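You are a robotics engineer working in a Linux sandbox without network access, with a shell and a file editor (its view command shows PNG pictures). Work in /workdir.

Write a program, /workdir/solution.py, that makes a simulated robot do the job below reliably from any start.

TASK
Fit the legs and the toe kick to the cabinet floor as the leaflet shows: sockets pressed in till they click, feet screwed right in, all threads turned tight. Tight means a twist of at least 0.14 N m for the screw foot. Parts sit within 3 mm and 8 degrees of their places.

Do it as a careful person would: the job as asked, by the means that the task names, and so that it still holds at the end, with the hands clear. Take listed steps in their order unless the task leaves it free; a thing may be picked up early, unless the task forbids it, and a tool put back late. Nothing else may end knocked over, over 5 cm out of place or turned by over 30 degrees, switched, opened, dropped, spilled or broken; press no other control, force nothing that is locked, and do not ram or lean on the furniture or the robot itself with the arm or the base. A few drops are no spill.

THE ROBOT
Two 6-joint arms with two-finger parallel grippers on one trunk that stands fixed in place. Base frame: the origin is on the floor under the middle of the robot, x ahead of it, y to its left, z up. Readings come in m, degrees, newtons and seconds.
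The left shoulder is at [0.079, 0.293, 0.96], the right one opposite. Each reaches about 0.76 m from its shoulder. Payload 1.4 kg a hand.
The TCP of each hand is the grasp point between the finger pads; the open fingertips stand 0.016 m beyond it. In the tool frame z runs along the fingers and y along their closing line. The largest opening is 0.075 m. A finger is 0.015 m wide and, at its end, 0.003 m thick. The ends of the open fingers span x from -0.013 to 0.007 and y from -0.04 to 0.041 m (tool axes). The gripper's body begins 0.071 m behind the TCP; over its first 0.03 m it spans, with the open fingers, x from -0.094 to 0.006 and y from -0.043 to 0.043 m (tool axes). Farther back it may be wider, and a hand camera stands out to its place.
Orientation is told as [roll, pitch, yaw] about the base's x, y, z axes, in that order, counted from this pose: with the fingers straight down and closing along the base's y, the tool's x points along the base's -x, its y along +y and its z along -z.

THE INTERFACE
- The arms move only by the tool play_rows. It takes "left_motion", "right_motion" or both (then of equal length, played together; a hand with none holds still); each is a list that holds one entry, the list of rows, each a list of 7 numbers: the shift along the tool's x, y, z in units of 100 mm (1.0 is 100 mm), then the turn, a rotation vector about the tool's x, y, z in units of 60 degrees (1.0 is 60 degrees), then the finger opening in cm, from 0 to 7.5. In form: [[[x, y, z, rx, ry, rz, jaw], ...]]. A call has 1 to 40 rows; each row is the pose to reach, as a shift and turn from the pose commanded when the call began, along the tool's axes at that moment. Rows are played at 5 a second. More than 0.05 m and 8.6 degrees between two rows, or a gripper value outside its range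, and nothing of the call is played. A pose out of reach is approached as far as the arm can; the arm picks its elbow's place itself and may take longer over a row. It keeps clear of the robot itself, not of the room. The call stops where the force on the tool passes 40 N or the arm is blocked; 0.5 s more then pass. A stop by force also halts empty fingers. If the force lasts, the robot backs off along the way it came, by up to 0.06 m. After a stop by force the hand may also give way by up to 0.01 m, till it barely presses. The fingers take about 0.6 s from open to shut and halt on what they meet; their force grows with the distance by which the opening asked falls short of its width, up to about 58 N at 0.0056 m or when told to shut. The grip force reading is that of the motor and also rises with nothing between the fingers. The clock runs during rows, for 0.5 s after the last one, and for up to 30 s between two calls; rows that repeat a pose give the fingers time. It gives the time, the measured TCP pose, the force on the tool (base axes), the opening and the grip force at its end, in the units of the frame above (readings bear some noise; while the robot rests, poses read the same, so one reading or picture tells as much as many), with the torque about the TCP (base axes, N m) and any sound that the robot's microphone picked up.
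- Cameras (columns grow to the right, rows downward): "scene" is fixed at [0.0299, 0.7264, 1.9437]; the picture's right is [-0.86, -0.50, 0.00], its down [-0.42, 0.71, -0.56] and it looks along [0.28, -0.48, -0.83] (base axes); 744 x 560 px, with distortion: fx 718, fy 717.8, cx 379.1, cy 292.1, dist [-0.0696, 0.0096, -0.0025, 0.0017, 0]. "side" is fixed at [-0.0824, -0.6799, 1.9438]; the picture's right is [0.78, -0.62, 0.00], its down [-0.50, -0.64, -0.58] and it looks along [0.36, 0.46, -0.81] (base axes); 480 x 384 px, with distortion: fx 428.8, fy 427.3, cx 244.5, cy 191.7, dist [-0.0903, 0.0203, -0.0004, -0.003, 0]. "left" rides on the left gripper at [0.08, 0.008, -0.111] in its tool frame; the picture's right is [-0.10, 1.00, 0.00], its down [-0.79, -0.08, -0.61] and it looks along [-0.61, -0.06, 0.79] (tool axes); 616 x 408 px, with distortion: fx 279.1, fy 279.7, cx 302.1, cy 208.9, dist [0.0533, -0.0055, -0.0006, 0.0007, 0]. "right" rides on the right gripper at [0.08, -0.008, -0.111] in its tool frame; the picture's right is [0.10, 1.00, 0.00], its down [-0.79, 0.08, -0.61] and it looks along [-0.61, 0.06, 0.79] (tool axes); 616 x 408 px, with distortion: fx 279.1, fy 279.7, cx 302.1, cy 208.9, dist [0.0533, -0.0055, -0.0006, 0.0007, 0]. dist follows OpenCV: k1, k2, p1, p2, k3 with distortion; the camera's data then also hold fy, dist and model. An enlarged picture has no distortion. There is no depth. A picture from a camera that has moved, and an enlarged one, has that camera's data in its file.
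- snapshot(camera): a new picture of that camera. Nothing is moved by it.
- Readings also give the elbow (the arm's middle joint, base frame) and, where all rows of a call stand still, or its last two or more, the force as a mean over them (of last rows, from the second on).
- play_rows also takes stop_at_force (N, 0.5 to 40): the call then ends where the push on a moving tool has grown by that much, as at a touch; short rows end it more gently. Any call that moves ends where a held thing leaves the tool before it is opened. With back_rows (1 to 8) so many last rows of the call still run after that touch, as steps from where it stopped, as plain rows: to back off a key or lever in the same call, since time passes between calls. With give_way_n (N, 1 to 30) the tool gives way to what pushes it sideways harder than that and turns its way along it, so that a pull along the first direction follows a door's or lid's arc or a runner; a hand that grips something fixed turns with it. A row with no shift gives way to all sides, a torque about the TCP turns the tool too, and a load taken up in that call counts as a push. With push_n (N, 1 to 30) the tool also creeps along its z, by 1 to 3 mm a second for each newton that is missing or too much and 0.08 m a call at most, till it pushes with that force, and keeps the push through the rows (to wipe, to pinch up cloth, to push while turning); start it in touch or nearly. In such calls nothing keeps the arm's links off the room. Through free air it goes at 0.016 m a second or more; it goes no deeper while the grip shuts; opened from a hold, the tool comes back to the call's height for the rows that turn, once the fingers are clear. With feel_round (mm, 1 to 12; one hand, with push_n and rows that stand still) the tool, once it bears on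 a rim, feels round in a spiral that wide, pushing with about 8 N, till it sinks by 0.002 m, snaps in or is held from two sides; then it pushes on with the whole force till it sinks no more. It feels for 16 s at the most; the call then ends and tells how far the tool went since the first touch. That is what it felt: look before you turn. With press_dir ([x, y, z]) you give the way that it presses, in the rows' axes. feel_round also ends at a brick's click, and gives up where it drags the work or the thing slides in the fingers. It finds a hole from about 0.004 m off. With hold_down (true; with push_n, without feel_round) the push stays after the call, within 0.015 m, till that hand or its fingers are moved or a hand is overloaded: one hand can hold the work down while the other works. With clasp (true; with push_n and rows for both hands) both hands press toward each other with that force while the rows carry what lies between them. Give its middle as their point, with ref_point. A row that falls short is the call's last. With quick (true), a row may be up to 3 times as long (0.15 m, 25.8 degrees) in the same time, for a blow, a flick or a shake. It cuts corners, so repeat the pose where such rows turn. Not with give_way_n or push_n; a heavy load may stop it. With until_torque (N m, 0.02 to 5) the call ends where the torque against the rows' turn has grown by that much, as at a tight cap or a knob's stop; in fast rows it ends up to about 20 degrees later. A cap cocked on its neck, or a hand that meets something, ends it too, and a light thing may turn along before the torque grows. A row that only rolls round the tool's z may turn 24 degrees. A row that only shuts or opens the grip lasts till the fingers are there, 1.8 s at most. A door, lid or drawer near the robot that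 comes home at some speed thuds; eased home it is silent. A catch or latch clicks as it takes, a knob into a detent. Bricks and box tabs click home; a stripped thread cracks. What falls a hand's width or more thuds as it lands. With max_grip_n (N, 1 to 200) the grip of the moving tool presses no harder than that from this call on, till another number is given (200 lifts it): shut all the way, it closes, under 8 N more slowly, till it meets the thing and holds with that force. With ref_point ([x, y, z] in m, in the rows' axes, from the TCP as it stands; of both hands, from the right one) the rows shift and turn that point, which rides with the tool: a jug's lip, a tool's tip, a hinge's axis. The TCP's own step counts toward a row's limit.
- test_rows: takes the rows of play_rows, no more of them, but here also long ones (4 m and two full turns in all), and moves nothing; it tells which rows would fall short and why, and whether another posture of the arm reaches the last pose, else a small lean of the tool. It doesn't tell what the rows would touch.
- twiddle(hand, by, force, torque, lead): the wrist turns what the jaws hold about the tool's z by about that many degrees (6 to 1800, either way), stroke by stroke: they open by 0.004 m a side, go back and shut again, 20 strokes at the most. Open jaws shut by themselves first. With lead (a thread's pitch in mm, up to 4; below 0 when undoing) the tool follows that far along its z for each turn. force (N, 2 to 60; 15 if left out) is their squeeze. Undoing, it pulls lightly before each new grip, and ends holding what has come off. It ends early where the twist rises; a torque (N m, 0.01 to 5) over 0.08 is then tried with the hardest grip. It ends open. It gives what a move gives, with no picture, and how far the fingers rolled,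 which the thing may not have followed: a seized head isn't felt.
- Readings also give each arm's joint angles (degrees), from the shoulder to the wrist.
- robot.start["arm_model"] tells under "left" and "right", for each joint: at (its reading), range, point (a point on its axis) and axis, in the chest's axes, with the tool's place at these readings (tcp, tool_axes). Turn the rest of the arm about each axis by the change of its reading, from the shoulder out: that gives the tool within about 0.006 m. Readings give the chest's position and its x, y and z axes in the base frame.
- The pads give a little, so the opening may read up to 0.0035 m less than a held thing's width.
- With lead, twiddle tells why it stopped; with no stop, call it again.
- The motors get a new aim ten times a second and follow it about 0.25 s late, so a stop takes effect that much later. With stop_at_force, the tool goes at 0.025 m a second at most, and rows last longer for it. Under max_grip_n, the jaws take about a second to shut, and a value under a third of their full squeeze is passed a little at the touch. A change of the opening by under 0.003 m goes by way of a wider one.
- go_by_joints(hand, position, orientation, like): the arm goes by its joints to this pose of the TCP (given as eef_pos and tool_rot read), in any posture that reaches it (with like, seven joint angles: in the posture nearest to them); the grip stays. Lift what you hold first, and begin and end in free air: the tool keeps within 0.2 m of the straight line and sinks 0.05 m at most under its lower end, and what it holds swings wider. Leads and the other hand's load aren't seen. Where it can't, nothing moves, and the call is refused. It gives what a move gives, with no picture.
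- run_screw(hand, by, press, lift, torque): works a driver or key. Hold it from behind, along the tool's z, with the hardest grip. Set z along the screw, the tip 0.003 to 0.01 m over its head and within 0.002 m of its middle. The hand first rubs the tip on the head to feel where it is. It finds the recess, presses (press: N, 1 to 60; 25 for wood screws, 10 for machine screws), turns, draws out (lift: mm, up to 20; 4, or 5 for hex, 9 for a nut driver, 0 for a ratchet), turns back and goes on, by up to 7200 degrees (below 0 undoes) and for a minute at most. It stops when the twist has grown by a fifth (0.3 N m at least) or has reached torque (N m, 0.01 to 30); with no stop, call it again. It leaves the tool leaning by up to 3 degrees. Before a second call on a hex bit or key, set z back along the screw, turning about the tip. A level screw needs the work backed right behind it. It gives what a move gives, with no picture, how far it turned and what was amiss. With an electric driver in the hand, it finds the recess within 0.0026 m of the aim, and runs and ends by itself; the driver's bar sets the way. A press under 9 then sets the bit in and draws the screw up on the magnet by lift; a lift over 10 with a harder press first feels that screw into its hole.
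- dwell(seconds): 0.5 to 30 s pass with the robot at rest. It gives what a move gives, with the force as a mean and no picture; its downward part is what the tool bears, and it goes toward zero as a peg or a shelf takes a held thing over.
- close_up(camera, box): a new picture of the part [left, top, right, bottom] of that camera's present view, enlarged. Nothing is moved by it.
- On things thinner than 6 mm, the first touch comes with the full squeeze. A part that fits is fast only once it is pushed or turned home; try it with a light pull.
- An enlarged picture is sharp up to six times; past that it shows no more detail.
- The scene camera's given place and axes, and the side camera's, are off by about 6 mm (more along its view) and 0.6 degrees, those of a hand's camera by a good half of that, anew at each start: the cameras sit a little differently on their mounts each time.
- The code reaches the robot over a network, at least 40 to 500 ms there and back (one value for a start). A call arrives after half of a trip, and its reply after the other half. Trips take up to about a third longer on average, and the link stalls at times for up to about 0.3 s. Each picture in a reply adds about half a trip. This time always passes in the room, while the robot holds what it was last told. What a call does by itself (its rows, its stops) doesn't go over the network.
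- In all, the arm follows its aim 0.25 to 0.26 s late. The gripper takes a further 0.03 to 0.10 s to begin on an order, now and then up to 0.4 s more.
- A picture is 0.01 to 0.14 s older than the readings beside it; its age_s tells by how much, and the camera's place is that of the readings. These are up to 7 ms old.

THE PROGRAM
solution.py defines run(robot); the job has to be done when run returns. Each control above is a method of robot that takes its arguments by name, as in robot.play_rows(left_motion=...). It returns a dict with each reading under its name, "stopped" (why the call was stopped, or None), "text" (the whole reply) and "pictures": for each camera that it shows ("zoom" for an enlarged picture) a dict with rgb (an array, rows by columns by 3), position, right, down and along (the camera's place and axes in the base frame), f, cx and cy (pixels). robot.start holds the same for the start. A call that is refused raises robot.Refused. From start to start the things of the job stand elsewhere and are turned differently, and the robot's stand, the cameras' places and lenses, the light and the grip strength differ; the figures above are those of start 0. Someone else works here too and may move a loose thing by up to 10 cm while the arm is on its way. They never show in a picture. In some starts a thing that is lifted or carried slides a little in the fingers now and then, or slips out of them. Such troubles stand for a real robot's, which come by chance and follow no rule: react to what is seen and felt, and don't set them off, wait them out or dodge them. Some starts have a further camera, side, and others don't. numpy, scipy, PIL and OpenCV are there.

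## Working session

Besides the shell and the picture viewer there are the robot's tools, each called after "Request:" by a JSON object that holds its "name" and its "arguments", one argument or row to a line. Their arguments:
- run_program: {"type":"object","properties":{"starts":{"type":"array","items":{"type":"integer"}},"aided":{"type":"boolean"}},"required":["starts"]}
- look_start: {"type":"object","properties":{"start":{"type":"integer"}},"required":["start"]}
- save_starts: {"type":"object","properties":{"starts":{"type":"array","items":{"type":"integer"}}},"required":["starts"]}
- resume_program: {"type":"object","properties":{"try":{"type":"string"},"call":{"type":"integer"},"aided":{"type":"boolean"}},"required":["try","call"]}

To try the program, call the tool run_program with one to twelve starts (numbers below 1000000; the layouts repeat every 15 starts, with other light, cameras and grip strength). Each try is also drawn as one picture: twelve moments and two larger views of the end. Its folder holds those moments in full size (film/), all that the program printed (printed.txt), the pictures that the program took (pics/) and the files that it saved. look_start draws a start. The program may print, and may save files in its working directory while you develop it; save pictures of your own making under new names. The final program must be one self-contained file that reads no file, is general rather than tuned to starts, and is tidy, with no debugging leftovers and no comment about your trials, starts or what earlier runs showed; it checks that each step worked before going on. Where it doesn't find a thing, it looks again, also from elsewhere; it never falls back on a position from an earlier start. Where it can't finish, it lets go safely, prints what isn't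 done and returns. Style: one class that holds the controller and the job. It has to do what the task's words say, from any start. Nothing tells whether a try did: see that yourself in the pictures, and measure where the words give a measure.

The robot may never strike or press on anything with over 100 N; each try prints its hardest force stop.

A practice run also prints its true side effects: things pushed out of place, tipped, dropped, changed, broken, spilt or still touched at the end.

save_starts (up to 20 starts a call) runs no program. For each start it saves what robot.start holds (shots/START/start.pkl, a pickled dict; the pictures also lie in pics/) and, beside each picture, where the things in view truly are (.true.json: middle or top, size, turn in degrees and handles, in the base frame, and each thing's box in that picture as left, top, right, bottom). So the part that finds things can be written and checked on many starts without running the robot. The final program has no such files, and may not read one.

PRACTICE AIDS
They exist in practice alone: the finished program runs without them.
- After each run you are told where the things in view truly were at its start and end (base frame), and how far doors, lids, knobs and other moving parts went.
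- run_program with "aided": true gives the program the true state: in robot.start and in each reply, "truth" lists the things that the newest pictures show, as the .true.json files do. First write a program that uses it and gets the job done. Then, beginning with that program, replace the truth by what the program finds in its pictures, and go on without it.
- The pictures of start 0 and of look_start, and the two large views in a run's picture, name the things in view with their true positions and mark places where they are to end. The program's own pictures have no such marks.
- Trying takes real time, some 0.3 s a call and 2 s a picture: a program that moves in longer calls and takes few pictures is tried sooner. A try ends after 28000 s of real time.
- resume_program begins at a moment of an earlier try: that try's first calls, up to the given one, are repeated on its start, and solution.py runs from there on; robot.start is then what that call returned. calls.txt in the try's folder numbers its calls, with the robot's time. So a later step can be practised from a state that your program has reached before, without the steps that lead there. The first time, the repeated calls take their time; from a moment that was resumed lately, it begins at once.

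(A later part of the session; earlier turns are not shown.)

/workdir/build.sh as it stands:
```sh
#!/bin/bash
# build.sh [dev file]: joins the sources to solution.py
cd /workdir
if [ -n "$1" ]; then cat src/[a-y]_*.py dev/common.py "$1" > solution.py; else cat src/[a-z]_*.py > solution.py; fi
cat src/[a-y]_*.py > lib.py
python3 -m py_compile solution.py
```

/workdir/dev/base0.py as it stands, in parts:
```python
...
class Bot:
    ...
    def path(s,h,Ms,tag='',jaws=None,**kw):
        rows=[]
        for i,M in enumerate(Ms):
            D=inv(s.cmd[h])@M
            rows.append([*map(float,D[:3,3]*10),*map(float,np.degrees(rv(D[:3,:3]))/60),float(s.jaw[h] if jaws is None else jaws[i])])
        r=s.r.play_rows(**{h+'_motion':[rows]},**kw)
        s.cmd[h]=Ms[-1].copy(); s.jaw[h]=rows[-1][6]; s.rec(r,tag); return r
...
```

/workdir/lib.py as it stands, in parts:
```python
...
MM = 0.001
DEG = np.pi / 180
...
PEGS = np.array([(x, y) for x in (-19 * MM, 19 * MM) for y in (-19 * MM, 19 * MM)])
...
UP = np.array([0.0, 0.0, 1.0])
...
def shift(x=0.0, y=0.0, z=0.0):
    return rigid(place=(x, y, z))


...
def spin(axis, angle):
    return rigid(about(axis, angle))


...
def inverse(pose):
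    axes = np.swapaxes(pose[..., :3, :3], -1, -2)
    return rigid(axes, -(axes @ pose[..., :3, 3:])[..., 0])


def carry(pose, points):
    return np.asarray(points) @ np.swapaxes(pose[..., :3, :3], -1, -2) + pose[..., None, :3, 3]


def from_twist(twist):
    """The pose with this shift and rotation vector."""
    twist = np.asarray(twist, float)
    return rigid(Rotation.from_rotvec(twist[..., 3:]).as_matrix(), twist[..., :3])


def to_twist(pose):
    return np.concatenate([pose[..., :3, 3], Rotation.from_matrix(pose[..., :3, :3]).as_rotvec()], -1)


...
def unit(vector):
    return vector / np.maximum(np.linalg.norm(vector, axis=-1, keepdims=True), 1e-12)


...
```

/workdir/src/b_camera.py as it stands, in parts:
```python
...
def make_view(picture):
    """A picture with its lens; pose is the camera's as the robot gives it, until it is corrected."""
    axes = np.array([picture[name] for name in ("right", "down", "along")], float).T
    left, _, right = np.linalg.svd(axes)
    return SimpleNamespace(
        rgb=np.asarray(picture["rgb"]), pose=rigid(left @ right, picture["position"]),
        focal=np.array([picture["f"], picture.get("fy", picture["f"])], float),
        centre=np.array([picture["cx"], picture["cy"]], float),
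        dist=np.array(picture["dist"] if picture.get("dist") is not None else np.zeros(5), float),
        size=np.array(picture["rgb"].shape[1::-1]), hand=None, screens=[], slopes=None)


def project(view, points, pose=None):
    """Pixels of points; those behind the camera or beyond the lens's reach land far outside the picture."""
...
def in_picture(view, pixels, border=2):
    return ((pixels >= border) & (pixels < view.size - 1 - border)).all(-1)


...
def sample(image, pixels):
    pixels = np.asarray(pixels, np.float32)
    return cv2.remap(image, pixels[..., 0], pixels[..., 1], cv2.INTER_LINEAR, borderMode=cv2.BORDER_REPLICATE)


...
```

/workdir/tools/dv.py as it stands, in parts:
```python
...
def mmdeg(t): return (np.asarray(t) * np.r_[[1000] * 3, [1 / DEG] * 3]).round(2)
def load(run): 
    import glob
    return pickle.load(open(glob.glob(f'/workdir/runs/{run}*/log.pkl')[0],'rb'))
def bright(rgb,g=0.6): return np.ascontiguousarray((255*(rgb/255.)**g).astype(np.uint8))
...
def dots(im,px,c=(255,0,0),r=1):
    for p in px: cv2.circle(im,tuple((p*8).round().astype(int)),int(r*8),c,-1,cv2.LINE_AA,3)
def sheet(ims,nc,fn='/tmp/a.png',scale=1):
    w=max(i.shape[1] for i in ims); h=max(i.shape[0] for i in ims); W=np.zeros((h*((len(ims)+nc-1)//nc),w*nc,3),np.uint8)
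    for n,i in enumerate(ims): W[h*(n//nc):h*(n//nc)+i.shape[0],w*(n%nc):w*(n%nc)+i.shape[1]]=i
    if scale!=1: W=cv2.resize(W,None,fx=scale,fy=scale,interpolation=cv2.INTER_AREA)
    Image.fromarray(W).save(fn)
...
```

View /tmp/a.png

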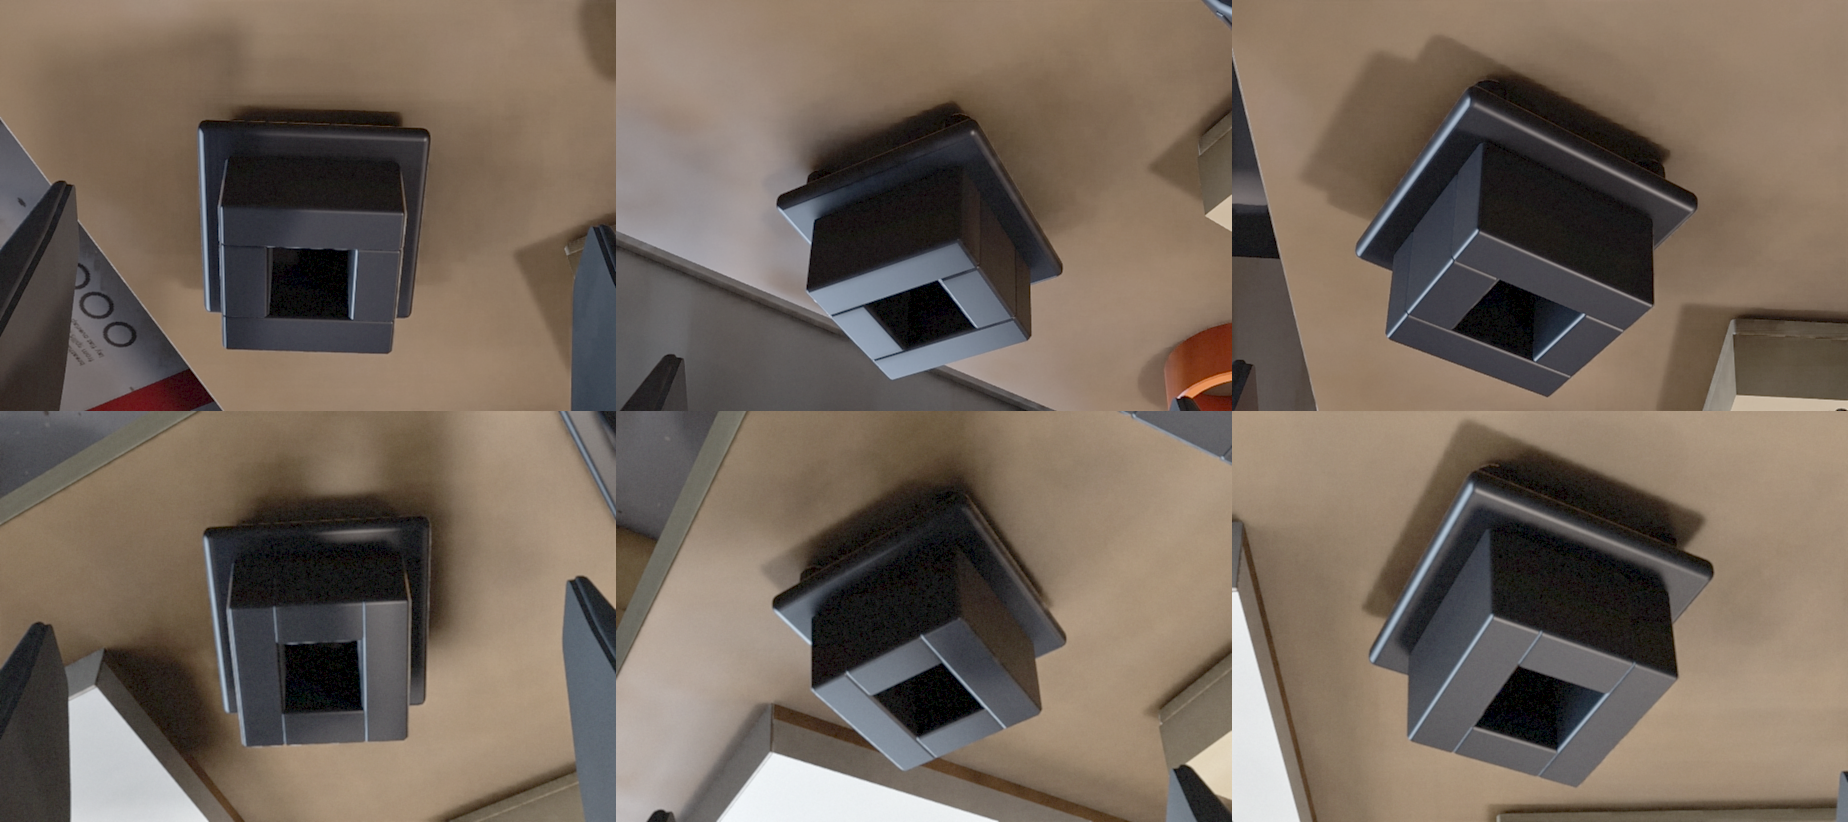

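View /tmp/b.png

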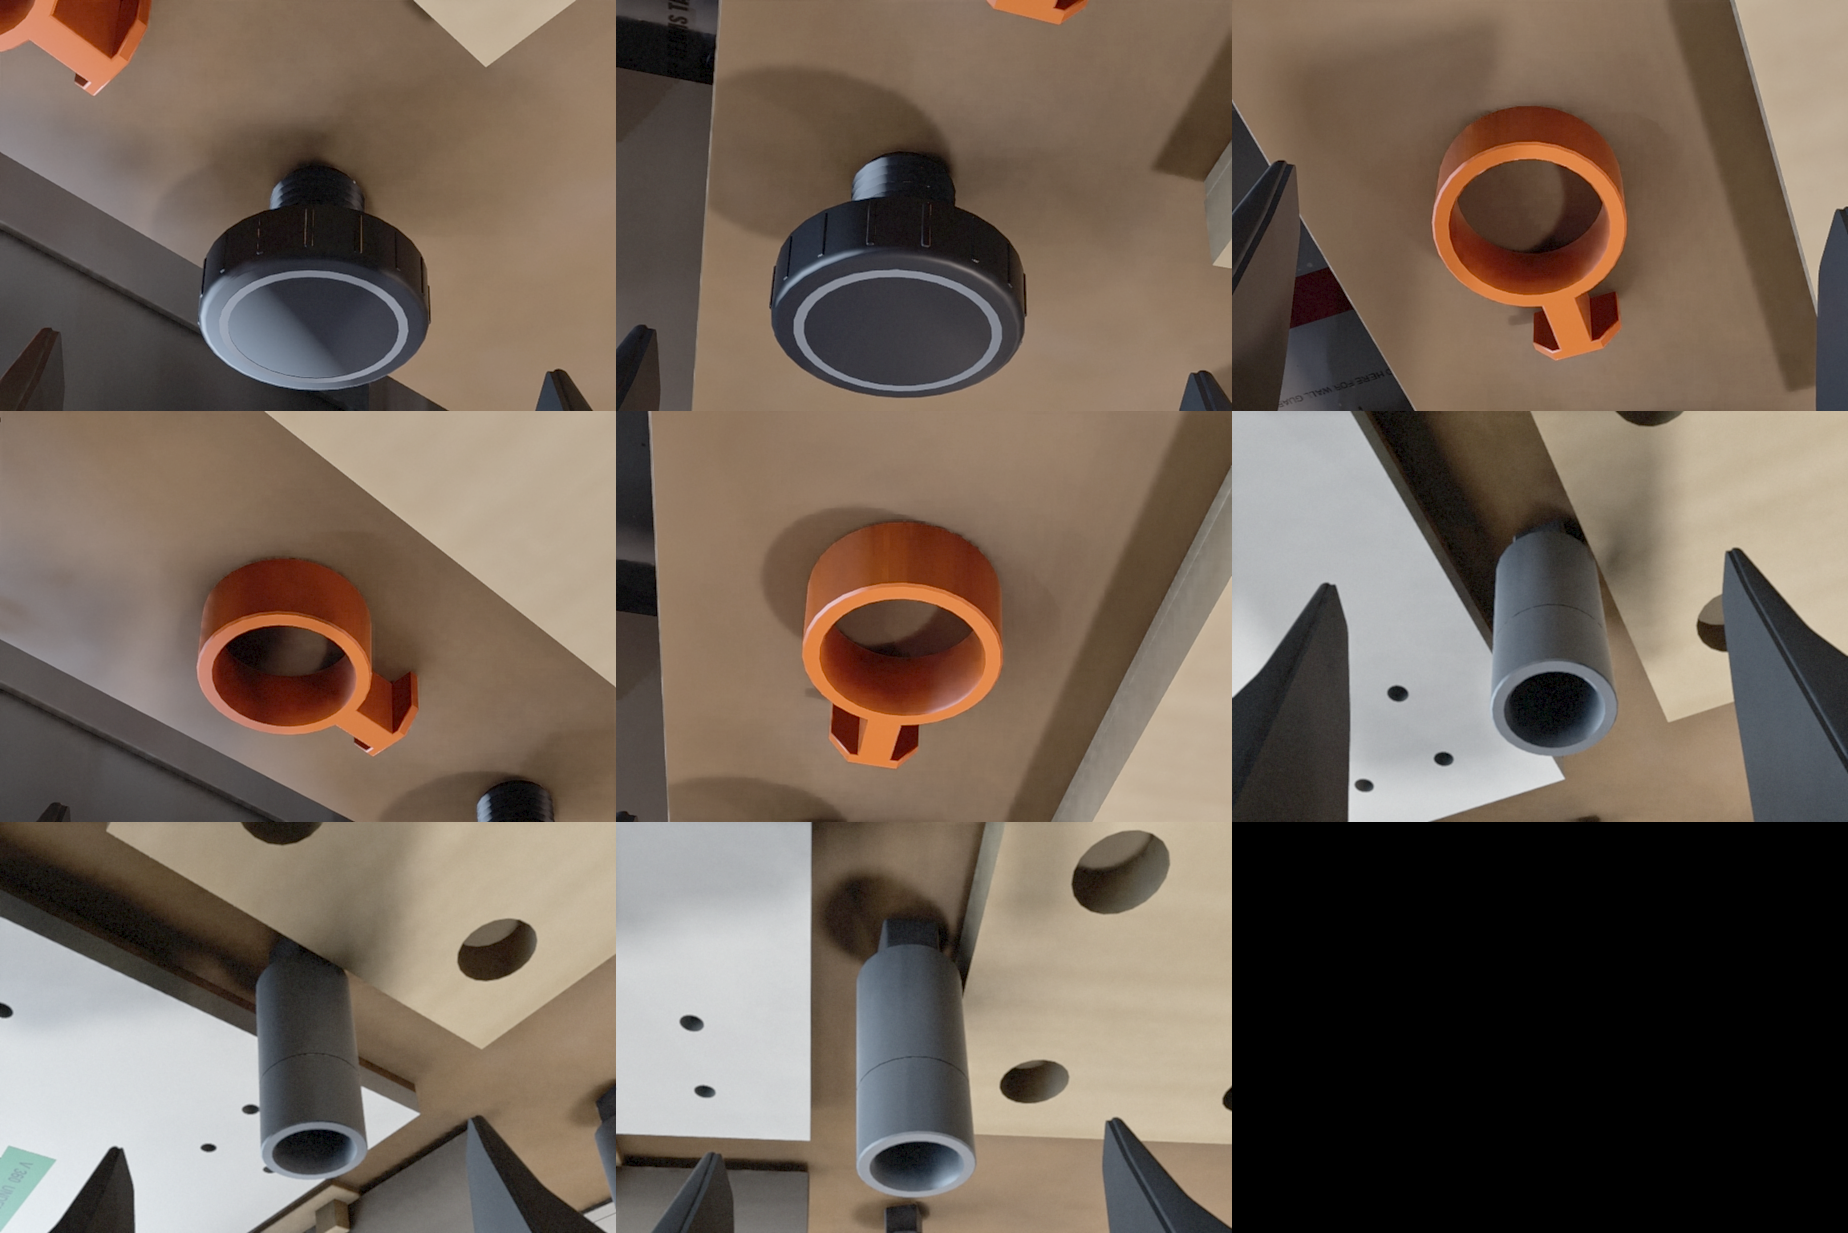

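```bash
cd /workdir && cat > src/c_shapes.py <<'EOF'


# ----------------------------------------------------------------------------------------------------- shapes
# A shape is a set of convex prisms with points along their edges. Sizes here are in millimetres.

def box(x, y):
    return np.array([(x[0], y[0]), (x[1], y[0]), (x[1], y[1]), (x[0], y[1])], float)


def square(side):
    return box((-side / 2, side / 2), (-side / 2, side / 2))


def disc(diameter, sides=36):
    angles = np.arange(sides) * 2 * np.pi / sides
    return diameter / 2 * np.c_[np.cos(angles), np.sin(angles)]


def prism(outline, low, high, pose=np.eye(4), solid=True, spacing=2.5):
    """A prism over an anticlockwise outline; one that is not solid is a hole or a line, and shows its top alone."""
    sides = np.roll(outline, -1, 0) - outline
    tangents = np.c_[unit(sides), np.zeros(len(sides))]
    normals = np.cross(tangents, UP)
    edges = []
    for corner, side, tangent, normal, before in zip(outline, sides, tangents, normals, np.roll(normals, 1, 0)):
        runs = [(np.r_[corner, high], np.r_[side, 0], UP, normal if solid else UP, True)]
        if solid:
            runs += [(np.r_[corner, low], np.r_[side, 0], -UP, normal, True),
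                     (np.r_[corner, low], UP * (high - low), before, normal, before @ normal < 0.9)]
        for start, run, first, second, sharp in runs:
            count = max(1, int(np.linalg.norm(run) / spacing + 0.3))
            edges += [np.r_[(start + run * (n + 0.5) / count) * MM, unit(run), first, second, sharp] for n in range(count)]
    edges = np.array(edges)
    corners = carry(pose, np.array([(*corner, z) for corner in outline for z in (low, high)]) * MM)
    return SimpleNamespace(
        edges=np.hstack([carry(pose, edges[:, :3]), *(edges[:, n:n + 3] @ pose[:3, :3].T for n in (3, 6, 9)), edges[:, 12:]]),
        solids=[convex(corners)] if solid else [], corners=corners)


def convex(corners):
    """A convex body: its planes, and a ball round it."""
    middle = corners.mean(0)
    return SimpleNamespace(planes=np.unique(ConvexHull(corners).equations.round(7), axis=0), corners=corners,
                           middle=middle, radius=np.linalg.norm(corners - middle, axis=1).max())


def joined(*prisms):
    return SimpleNamespace(edges=np.vstack([one.edges for one in prisms]),
                           solids=[solid for one in prisms for solid in one.solids],
                           corners=np.vstack([one.corners for one in prisms]))


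def hidden(points, eye, solids, pose=np.eye(4), margin=0.0):
    """Which points these solids, grown by a margin, hide from the eye."""
    points, eye = carry(inverse(pose), points), carry(inverse(pose), [eye])[0]
    ways = unit(points - eye)
    covered = np.zeros(len(points), bool)
    for solid in solids:
        near = np.linalg.norm(np.cross(ways, solid.middle - eye), axis=1) < solid.radius + 2 * margin
        near = np.nonzero(near & ~covered)[0]
        outside = solid.planes[:, :3] @ eye + solid.planes[:, 3] - margin
        slope = (points[near] - eye) @ solid.planes[:, :3].T
        share = -outside / np.where(np.abs(slope) < 1e-9, 1e-9, slope)
        enter = np.where(slope <= -1e-9, share, 0).max(1, initial=0)
        covered[near] = enter < np.where(slope > -1e-9, share, 1).min(1, initial=1)
    return covered


def visible_edges(view, shape, pose, screens=()):
    """The rows of a shape's edges that a view shows, past the screens: pairs of a shape and its pose."""
    points, eye = shape.edges[:, :3], carry(inverse(pose), [view.pose[:3, 3]])[0]
    towards = unit(eye - points)
    first, second = (np.sum(towards * shape.edges[:, n:n + 3], 1) > 0 for n in (6, 9))
    rows = np.nonzero(np.where(shape.edges[:, 12] > 0, first | second, first != second))[0]
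    rows = rows[in_picture(view, project(view, carry(pose, points[rows])), 4)]
    rows = rows[~hidden(points[rows] + towards[rows] * 0.4 * MM, eye, shape.solids)]
    for screen, screen_pose in (*view.screens, *screens):
        lifted = carry(pose, points[rows] + towards[rows] * 1.5 * MM)
        rows = rows[~hidden(lifted, view.pose[:3, 3], screen.solids, screen_pose, 0.7 * MM)]
    return rows


def smoothed(view, level_number):
    """The picture at a contrast that shows dark things too, blurred by 2 ** level_number * 0.7 pixels."""
    if level_number not in view.blurs:
        toned = (view.rgb / np.float32(np.percentile(view.rgb[::4, ::4], 80) + 10) + np.float32(0.04)) ** np.float32(0.6)
        view.blurs[level_number] = cv2.GaussianBlur(toned.astype(np.float32), (0, 0), 0.7 * 2 ** level_number)
    return view.blurs[level_number]


def edge_profiles(view, shape, pose, reach, screens=(), steps=12):
    """How much of an edge the picture shows across each visible edge point, within reach (metres) either way.

    Gives the rows, the profiles, the shift across each edge per twist of the shape, and the profiles' step, in metres.
    """
    rows = visible_edges(view, shape, pose, screens)
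    points, tangents = shape.edges[rows, :3], shape.edges[rows, 3:6]
    pixels = project(view, carry(pose, points))
    slopes = np.stack([project(view, carry(pose, points + 1e-5 * axis)) - pixels for axis in np.eye(3)], -1) / 1e-5
    along = (slopes @ tangents[..., None])[..., 0]
    scale = view.focal[0] / np.linalg.norm(carry(pose, [shape.corners.mean(0)])[0] - view.pose[:3, 3])
    keep = np.linalg.norm(along, axis=1) > 0.25 * scale
    if not keep.any():
        return None
    rows, points, pixels, slopes, along = rows[keep], points[keep], pixels[keep], slopes[keep], unit(along[keep])
    across = along[:, ::-1] * [1, -1]
    step = max(reach * scale / steps, 0.5)
    image = smoothed(view, int(np.clip(np.log2(step * 1.3), 0, 4)))
    line = pixels[:, None] + np.arange(-steps - 1, steps + 2)[:, None] * step * across[:, None]
    wide = np.clip(scale * 0.7 * MM, 1, 5) * along[:, None]
    colours = [sample(image, line + n * wide) for n in (-1, 0, 1)]
    change = sum(colours) / 3
    change = np.linalg.norm(change[:, 2:] - change[:, :-2], axis=2) / min(step, 1.0)
    crossing = np.linalg.norm(colours[2] - colours[0], axis=2)[:, 1:-1] / max(1.0, np.linalg.norm(wide[0]) / step / 2)
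    moves = (across[:, None] @ slopes)[:, 0] / scale
    return SimpleNamespace(rows=rows, change=change, clean=change / (change + 0.7 * crossing + 0.05),
                           moves=np.c_[moves, np.cross(points, moves)], step=step / scale, pixel=1 / scale)


def edge_peaks(profile, count=3):
    """Offsets (metres) and weights of the clearest edges in each profile."""
    change = profile.change
    left, middle, right = change[:, :-2], change[:, 1:-1], change[:, 2:]
    weights = np.where((middle > left) & (middle >= right), profile.clean[:, 1:-1] ** 2, 0)
    weights *= (middle / ndimage.maximum_filter1d(change + 1e-6, 7, axis=1)[:, 1:-1]) ** 2
    offsets = np.arange(middle.shape[1]) - middle.shape[1] // 2 + (left - right) / np.minimum(2 * (left - 2 * middle + right), -1e-9)
    best = np.argsort(-weights, axis=1)[:, :count]
    weights = np.take_along_axis(weights, best, 1)
    return np.where(weights > 0, np.take_along_axis(offsets, best, 1), 0) * profile.step, weights


def fit_shape(views, shape, guess, spread, screens=(), rounds=4):
    """The pose of a shape whose edges lie best on those in the views.

    spread tells how far the guess may be off: six deviations in its own axes, or the root of a covariance.
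    The result's score is the share of visible edge points that were found; None comes back where too few show.
    """
    root = np.diag(spread) if np.ndim(spread) == 1 else spread
    state, doubt, random = np.zeros(6), np.eye(6), np.random.default_rng(0)
    levers = np.hstack([np.broadcast_to(np.eye(3), (len(shape.corners), 3, 3)), np.cross(shape.corners[:, None], np.eye(3)).swapaxes(1, 2)])
    reach = 2.2 * np.sqrt(((levers.swapaxes(1, 2) @ root) ** 2).sum(2).max())
    for number in range(rounds):
        pose = guess @ from_twist(root @ state)
        profiles = [edge_profiles(view, shape, pose, max(reach, 1.5 * MM), screens) for view in views]
        profiles = [profile for profile in profiles if profile]
        if sum(len(profile.rows) for profile in profiles) < 8:
            return None
        moves = np.vstack([profile.moves for profile in profiles]) @ root
        steps, pixels = (np.concatenate([np.full(len(profile.rows), getattr(profile, name)) for profile in profiles])
                         for name in ("step", "pixel"))
        offsets, weights = (np.vstack(column) for column in zip(*map(edge_peaks, profiles)))
        change = np.zeros(6)
        if number < 2:
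            tries = np.vstack([change, random.normal(size=(500, 6)) * 0.35 ** number])
            marks = np.vstack([profile.clean for profile in profiles]) ** 2
            marks = np.pad(ndimage.gaussian_filter1d(marks, 1.0, axis=1), ((0, 0), (1, 1)))
            places = np.clip(np.rint(tries @ moves.T / steps).astype(int) + marks.shape[1] // 2, 0, marks.shape[1] - 1)
            change = tries[(marks[np.arange(len(marks)), places].mean(1) - 0.002 * ((state + tries) ** 2).sum(1)).argmax()]
        for width in (2.5, 2.0, 1.5, 1.2, 1.0, 1.0):
            sigma = width * np.sqrt(steps ** 2 + (0.15 * MM) ** 2)
            misses = offsets - (moves @ change)[:, None]
            belief = weights * np.exp(-0.5 * (misses / sigma[:, None]) ** 2)
            belief /= belief.sum(1, keepdims=True) + 0.08
            trust = belief.sum(1) / (3 * sigma) ** 2
            doubt = np.linalg.inv(moves.T @ (moves * trust[:, None]) + np.eye(6))
            change = change + doubt @ (moves.T @ ((belief * misses).sum(1) / (3 * sigma) ** 2) - state - change)
        state, reach = state + change, reach / 2.5
    misses = (offsets - (moves @ change)[:, None]) / np.sqrt((0.7 * pixels) ** 2 + (0.35 * MM) ** 2)[:, None]
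    found = (np.clip(weights / 0.3, 0, 1) * np.exp(-0.5 * misses ** 2)).max(1)
    return SimpleNamespace(pose=guess @ from_twist(root @ state), covariance=root @ doubt @ root.T, score=found.mean(),
                           count=len(found), stray=np.linalg.norm(state))
EOF
sed -i 's/hand=None, screens=\[\], slopes=None)/hand=None, screens=[], blurs={})/' src/b_camera.py
./build.sh dev/e3.py
cat >> tools/dv.py <<'EOF'
def prep(V):
    for v in V: v.blurs={}; v.screens=getattr(v,'screens',[])
    return V
def draw(im,v,shape,pose,c=(255,0,0),screens=(),r=1):
    rows=visible_edges(v,shape,pose,screens); dots(im,project(v,carry(pose,shape.edges[rows,:3])),c,r); return im
def fit_dims(make,dims,groups,spread,fixed=(),iters=6):
    """groups: list of (views,pose); every view gets its own small camera slack"""
    dims=dict(dims); names=[k for k in dims if k not in fixed]
    items=[(v,P.copy()) for V,P in groups for v in V]
    for it in range(iters):
        S=make(**dims); D=[(make(**{**dims,k:dims[k]+1e-3}).edges[:,:3]-S.edges[:,:3])/1e-3 for k in names]
        A=[];b=[];n=len(items); out=[]
        for i,(v,P) in enumerate(items):
            f=fit_shape([v],S,P,spread if it==0 else spread*0.5); P[:]=f.pose; out.append(round(f.score,2))
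            p=edge_profiles(v,S,P,2.5*MM if it<3 else 1.5*MM); o,w=edge_peaks(p); sg=(0.9 if it<2 else 0.5 if it<4 else 0.3)*MM
            bel=w*np.exp(-0.5*(o/sg)**2); bel/=bel.sum(1,keepdims=True)+0.08; W=bel.sum(1); t=(bel*o).sum(1)/(W+1e-9)
            a=np.zeros((len(t),len(names)+6*n)); a[:,:len(names)]=np.stack([(d[p.rows]*p.moves[:,:3]).sum(1) for d in D],1); a[:,len(names)+6*i:len(names)+6*i+6]=p.moves*spread*0.4
            A.append(a*np.sqrt(W)[:,None]/(0.3*MM)); b.append(t*np.sqrt(W)/(0.3*MM))
        A=np.vstack(A); b=np.concatenate(b); H=np.linalg.inv(A.T@A+np.eye(A.shape[1])*np.r_[[0.5]*len(names),[1]*6*n]); x=H@A.T@b
        for k,d in zip(names,x): dims[k]+=d
    print(out,{k:(round(dims[k],2),round(float(np.sqrt(H[j,j])),2)) for j,k in enumerate(names)})
    return dims,items
EOF
cat > /tmp/m1.py <<'EOF'
import sys; sys.path.insert(0,'/workdir/tools')
from dv import *
import time
V=prep(load('007_start4')['views'])
def sock(plate,p0,p1,block,top,hole): return joined(prism(square(plate),p0,p1),prism(square(block),p1,top),prism(square(hole),top-20,top,solid=False),*[prism(disc(7,12)+p/MM,0,p0) for p in PEGS])
sp=np.array([3*MM,3*MM,0.3*MM,0.1*DEG,0.1*DEG,2*DEG])
g=[([V[i]],V[i].P@shift(z=-V[i].P[2,3])) for i in (18,19,20,26,27,28)]
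t=time.time()
d,items=fit_dims(sock,dict(plate=54,p0=10,p1=15,block=38,top=37,hole=18),g,sp,fixed=('top',))
print(time.time()-t)
for (v,P),(_,P0) in zip(items,g): print(mmdeg(to_twist(inverse(P0)@P)))
sheet([draw(bright(v.rgb),v,sock(**d),P,r=1.2) for v,P in items],3)
EOF
python3 /tmp/m1.py
```

```text
[np.float64(0.75), np.float64(0.45), np.float64(0.45), np.float64(0.78), np.float64(0.74), np.float64(0.8)] {'plate': (np.float64(52.92), 0.04), 'p0': (np.float64(9.66), 0.06), 'p1': (np.float64(14.31), 0.04), 'block': (np.float64(39.77), 0.03), 'hole': (np.float64(19.87), 0.06)}
0.9800057411193848
[-7.17  0.89  0.22 -0.04  0.02  0.47]
[-1.91  4.65 -0.11 -0.02 -0.01 -0.15]
[-2.63 -2.39 -0.04  0.   -0.    0.51]
[-2.02  3.24 -0.28 -0.01 -0.03  0.  ]
[-1.88  2.4  -0.21 -0.01  0.01 -0.29]
[-1.93  2.72 -0.29  0.02 -0.07 -0.18]
```

View /tmp/a.png

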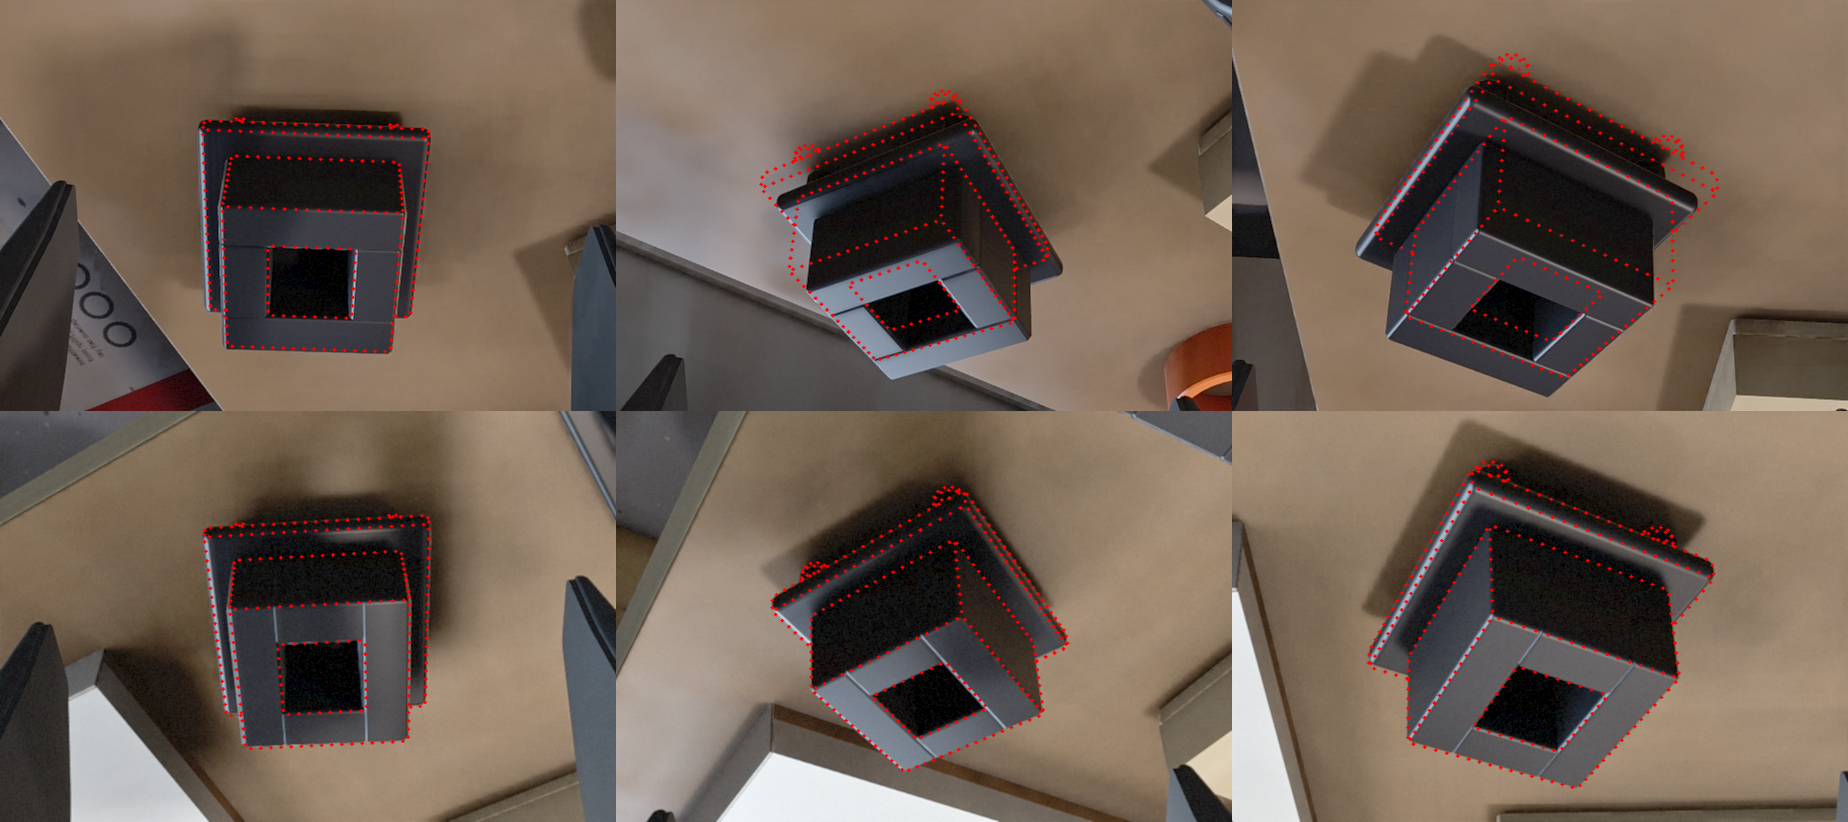

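```bash
cd /workdir && sed -i 's/print(out,{k:(round(dims\[k\],2),round(float(np.sqrt(H\[j,j\])),2))/print(np.array(out),{k:(round(float(dims[k]),2),round(float(np.sqrt(H[j,j])),2))/' tools/dv.py && cat > /tmp/m1.py <<'EOF'
import sys; sys.path.insert(0,'/workdir/tools')
from dv import *
V=prep(load('007_start4')['views'])
def G(ids): return [([V[i]],shift(4*MM,-3.5*MM)@V[i].P@shift(z=-V[i].P[2,3])) for i in ids]
def sock(plate,p0,p1,block,top,hole): return joined(prism(square(plate),p0,p1),prism(square(block),p1,top),prism(square(hole),top-20,top,solid=False),*[prism(disc(7,12)+p/MM,0,p0) for p in PEGS])
sp=np.array([4*MM,4*MM,0.6*MM,0.1*DEG,0.1*DEG,2*DEG]); ims=[]
def go(make,dims,ids,fixed,show):
    g=G(ids); d,items=fit_dims(make,dims,g,sp,fixed=fixed)
    for (v,P),(_,P0) in zip(items,g): print('  ',mmdeg(np.r_[P[:3,3]-P0[:3,3],to_twist(inverse(P0)@P)[3:]]))
    ims.extend(draw(bright(v.rgb),v,make(**d),P,r=1.2,c=(0,255,0)) for v,P in items[:show])
go(sock,dict(plate=54,p0=10,p1=15,block=40,top=37,hole=19),(19,18,20,26,27,28),('top',),1)
def foot(D,d0,top,stud,r1,r2): return joined(prism(disc(D),d0,top-1),prism(disc(stud),0,d0),prism(disc(r1),top-1,top+.01,solid=False),prism(disc(r2),top-1,top+.01,solid=False))
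go(foot,dict(D=53,d0=24,top=42,stud=24,r1=43,r2=39),(21,22),('top',),2)
def clip(D,d,top,neck,t0,t1,w,c,cz):
    side=spin(2,np.pi/2)@spin(0,np.pi/2)@np.eye(4)
    return joined(prism(disc(D),0,top),prism(disc(d),0,top,solid=False),prism(box((-neck/2,neck/2),(20.6,t0)),0,top),
       prism(np.array([(-w/2,0),(w/2,0),(w/2,top-cz),(w/2-c,top),(-w/2+c,top),(-w/2,top-cz)]),-t1,-t0,spin(0,np.pi/2)))
for i in (23,24,25): V[i].P=V[i].P@shift(y=-8*MM)
go(clip,dict(D=42,d=35,top=18,neck=8,t0=34,t1=37,w=20,c=3,cz=3),(23,24,25),('top',),3)
def tube(D,d,top,s,sp): return joined(prism(disc(D),s,top),prism(disc(d),0,top,solid=False),prism(square(sp),0,s))
go(tube,dict(D=34,d=26,top=91,s=20,sp=18),(29,30,31),('top',),3)
sheet(ims,3)
EOF
python3 /tmp/m1.py
```

```text
[0.71 0.88 0.8  0.81 0.75 0.84] {'plate': (52.95, 0.05), 'p0': (8.74, 0.06), 'p1': (13.86, 0.04), 'block': (40.18, 0.03), 'hole': (20.16, 0.05)}
   [ 1.32 -3.37  2.28 -0.   -0.01  0.76]
   [ 1.55 -0.58  1.32  0.07  0.05  0.56]
   [3.2  0.58 2.83 0.01 0.05 0.49]
   [ 1.32  3.52 -2.56 -0.02  0.01 -0.09]
   [ 0.16  2.56 -1.89 -0.06 -0.02 -0.18]
   [ 1.53  4.28 -2.19 -0.06  0.03 -0.24]
[0.78 0.83] {'D': (55.28, 0.09), 'd0': (26.39, 0.08), 'stud': (24.55, 0.15), 'r1': (41.7, 0.11), 'r2': (41.69, 0.11)}
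   [ 5.4  -4.15  1.14  0.03 -0.06  0.2 ]
   [ 8.36  3.33  0.85  0.03 -0.06  0.07]
[0.28 0.32 0.46] {'D': (42.78, 0.08), 'd': (36.11, 0.1), 'neck': (8.13, 0.18), 't0': (33.36, 0.1), 't1': (37.18, 0.08), 'w': (19.37, 0.16), 'c': (3.01, 0.17), 'cz': (3.6, 0.35)}
   [ 1.32 -2.85 -0.2   0.02  0.    0.37]
   [ 1.79 -1.11 -0.08 -0.   -0.   -1.56]
   [-12.29   2.01   0.17  -0.01  -0.02   0.63]
[0.82 0.76 0.87] {'D': (33.78, 0.05), 'd': (26.87, 0.08), 's': (20.18, 0.14), 'sp': (17.28, 0.13)}
   [ 0.05  3.55 -0.81 -0.    0.01  0.09]
   [-0.53  3.45 -0.29 -0.03 -0.01  0.22]
   [-0.1   5.29 -0.06 -0.18  0.02 -2.69]
```

View /tmp/a.png

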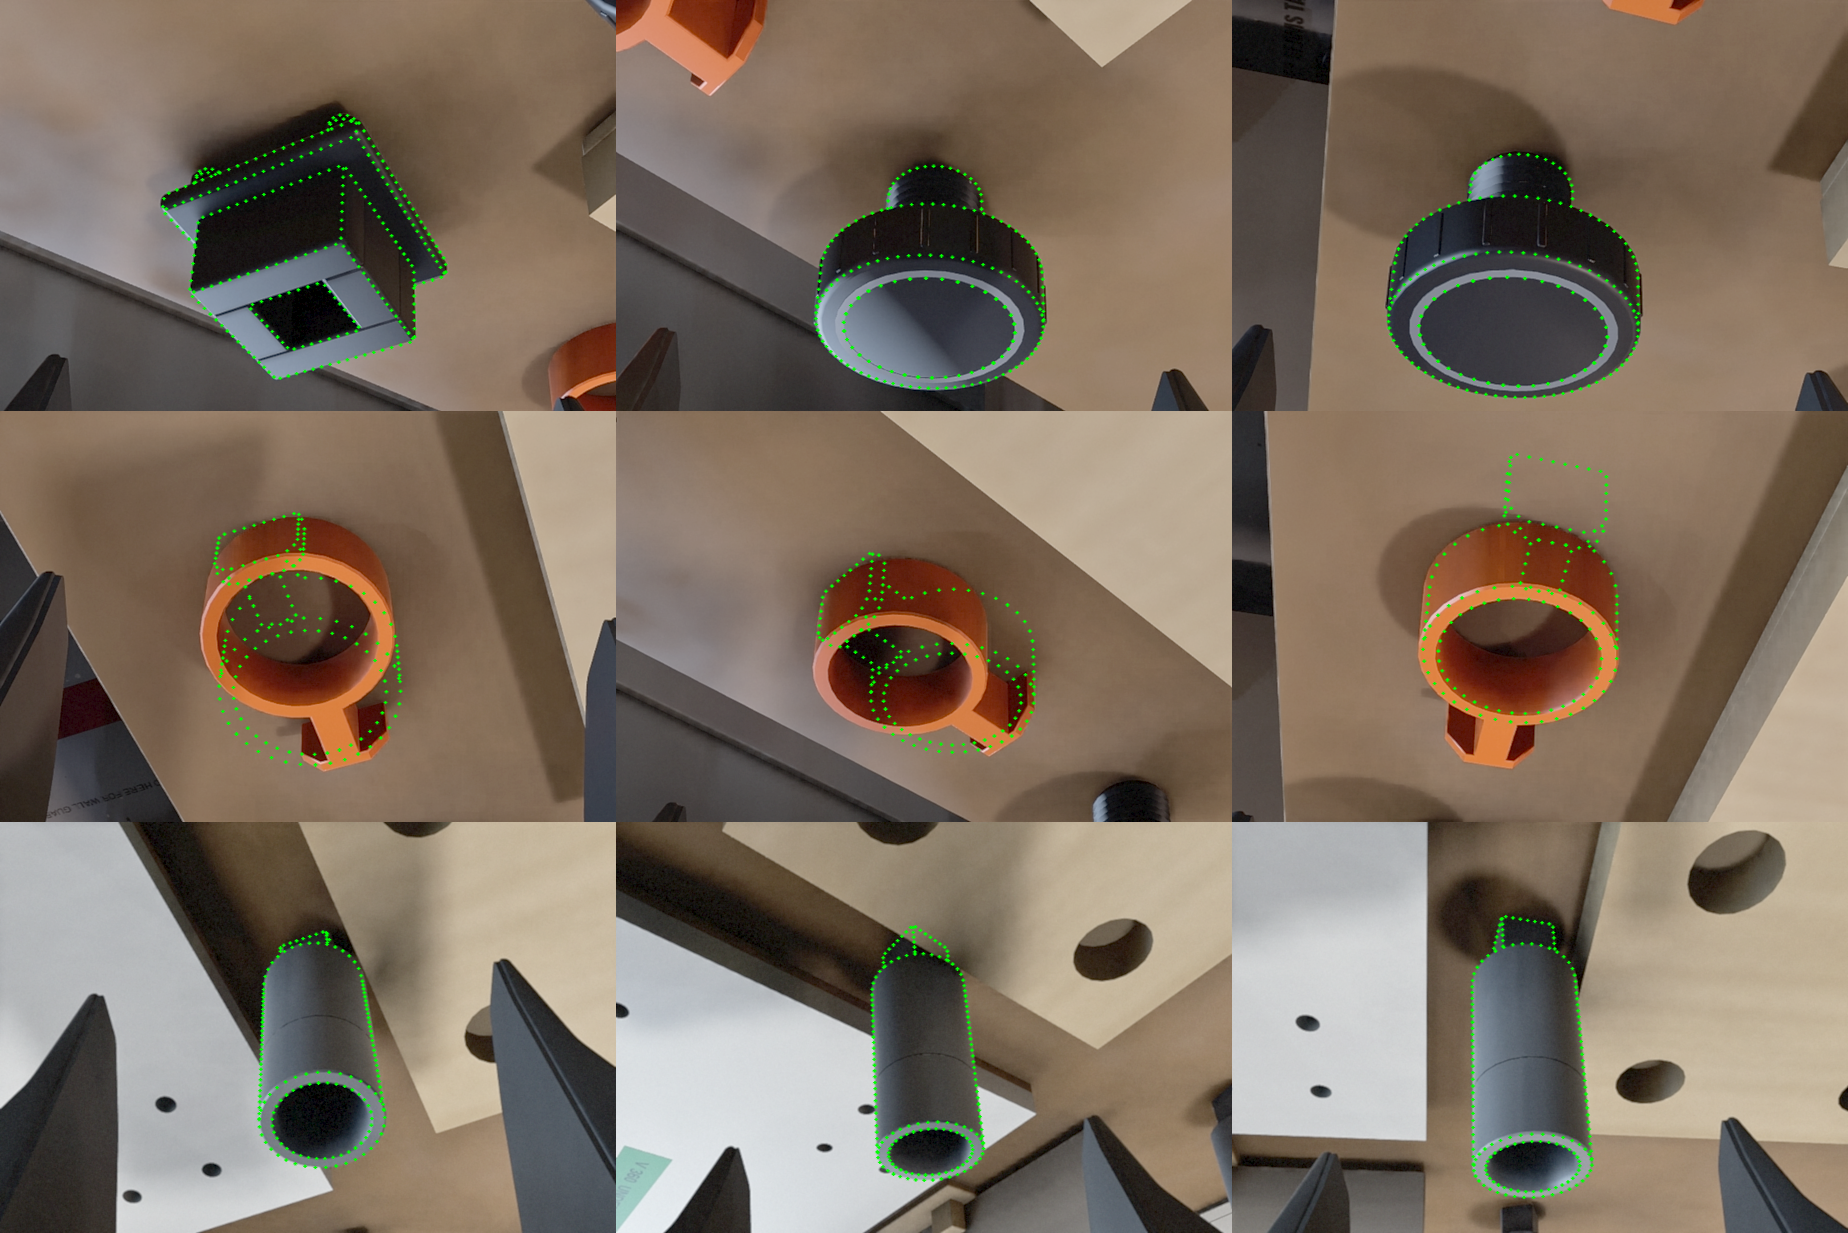

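```bash
cd /workdir && cat > /tmp/m1.py <<'EOF'
import sys; sys.path.insert(0,'/workdir/tools')
from dv import *
V=prep(load('007_start4')['views'])
def G(ids): return [([V[i]],shift(7*MM,-3.5*MM,2*MM)@V[i].P@shift(z=-V[i].P[2,3])) for i in ids]
sp=np.array([4*MM,4*MM,0.6*MM,0.1*DEG,0.1*DEG,2*DEG]); ims=[]
def go(make,dims,ids,fixed,show):
    g=G(ids); d,items=fit_dims(make,dims,g,sp,fixed=fixed)
    for (v,P),(_,P0) in zip(items,g): print('  ',mmdeg(np.r_[P[:3,3]-P0[:3,3],to_twist(inverse(P0)@P)[3:]]))
    ims.extend(draw(bright(v.rgb),v,make(**d),P,r=1.,c=(0,255,0)) for v,P in items[:show])
def foot(D,d0,top,stud,r1,r2,e): return joined(prism(disc(D),d0,top-e),prism(disc(stud),0,d0),prism(disc(r1),top-1,top,solid=False),prism(disc(r2),top-1,top,solid=False))
go(foot,dict(D=54,d0=26,top=42,stud=24,r1=45,r2=41,e=1),(21,22),('top',),0)
def clip(D,d,top,neck,t0,t1,w,c,cz):
    return joined(prism(disc(D),0,top),prism(disc(d),0,top,solid=False),prism(box((-neck/2,neck/2),(20.6,t0)),0,top),
       prism(np.array([(-w/2,0),(w/2,0),(w/2,top-cz),(w/2-c,top),(-w/2+c,top),(-w/2,top-cz)]),-t1,-t0,spin(0,np.pi/2)))
for i in (23,24,25): V[i].P=V[i].P@spin(2,np.pi)@shift(y=-8*MM)
go(clip,dict(D=42,d=35,top=18,neck=8,t0=34,t1=37,w=20,c=3,cz=3),(23,24,25),('top',),3)
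sheet([cv2.resize(i[50:400,150:460],None,fx=2,fy=2) for i in ims],3)
EOF
python3 /tmp/m1.py; ls runs/00[2-6]*/pics | head -150 | tr '\n' ' '
```

```text
[0.8  0.85] {'D': (54.47, 0.09), 'd0': (26.79, 0.09), 'stud': (23.79, 0.14), 'r1': (45.54, 0.11), 'r2': (41.01, 0.11), 'e': (0.68, 0.06)}
   [ 0.25 -1.74  1.37  0.04 -0.11 -0.32]
   [ 2.18  2.76  0.94  0.03 -0.13 -0.25]
[0.89 0.88 0.85] {'D': (43.35, 0.06), 'd': (36.12, 0.07), 'neck': (8.02, 0.1), 't0': (35.0, 0.09), 't1': (37.89, 0.1), 'w': (21.78, 0.12), 'c': (4.74, 0.13), 'cz': (6.05, 0.22)}
   [-2.63 -0.13  0.78  0.02  0.01 -0.09]
   [-2.87 -1.26  1.06  0.04 -0.03 -0.1 ]
   [-1.88  0.69  1.05  0.01 -0.02  0.02]
runs/002_start0/pics: 000_left.json 000_left.png 000_right.json 000_right.png 000_scene.json 000_scene.png 000_side.json 000_side.png 001_zoom.json 001_zoom.png 002_zoom.json 002_zoom.png 003_zoom.json 003_zoom.png 004_zoom.json 004_zoom.png 005_zoom.json 005_zoom.png 006_zoom.json 006_zoom.png 007_zoom.json 007_zoom.png 008_zoom.json 008_zoom.png 009_zoom.json 009_zoom.png  runs/003_start8/pics: 000_left.json 000_left.png 000_right.json 000_right.png 000_scene.json 000_scene.png 000_side.json 000_side.png 001_zoom.json 001_zoom.png 002_zoom.json 002_zoom.png 003_zoom.json 003_zoom.png 004_zoom.json 004_zoom.png 005_zoom.json 005_zoom.png 006_zoom.json 006_zoom.png  runs/004_start3/pics: 000_left.json 000_left.png 000_right.json 000_right.png 000_scene.json 000_scene.png 000_side.json 000_side.png 001_zoom.json 001_zoom.png 002_zoom.json 002_zoom.png 003_zoom.json 003_zoom.png 004_zoom.json 004_zoom.png 005_zoom.json 005_zoom.png 006_zoom.json 006_zoom.png 007_zoom.json 007_zoom.png 008_zoom.json 008_zoom.png 009_zoom.json 009_zoom.png 010_zoom.json 010_zoom.png 011_zoom.json 011_zoom.png 012_zoom.json 012_zoom.png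 013_zoom.json 013_zoom.png 014_zoom.json 014_zoom.png 015_zoom.json 015_zoom.png 016_zoom.json 016_zoom.png 017_zoom.json 017_zoom.png 018_zoom.json 018_zoom.png 019_zoom.json 019_zoom.png 020_zoom.json 020_zoom.png 021_zoom.json 021_zoom.png 022_zoom.json 022_zoom.png  runs/004_start7/pics: 000_left.json 000_left.png 000_right.json 000_right.png 000_scene.json 000_scene.png 000_side.json 000_side.png 001_zoom.json 001_zoom.png 002_zoom.json 002_zoom.png 003_zoom.json 003_zoom.png 004_zoom.json 004_zoom.png 005_zoom.json 005_zoom.png 006_zoom.json 006_zoom.png 007_zoom.json 007_zoom.png 008_zoom.json 008_zoom.png 010_zoom.json 010_zoom.png 011_zoom.json 011_zoom.png 012_zoom.json 012_zoom.png 013_zoom.json 013_zoom.png 014_zoom.json 014_zoom.png 015_zoom.json 015_zoom.png 016_zoom.json 016_zoom.png 017_zoom.json 017_zoom.png 019_zoom.json 019_zoom.png 020_zoom.json 020_zoom.png 021_zoom.json 
```

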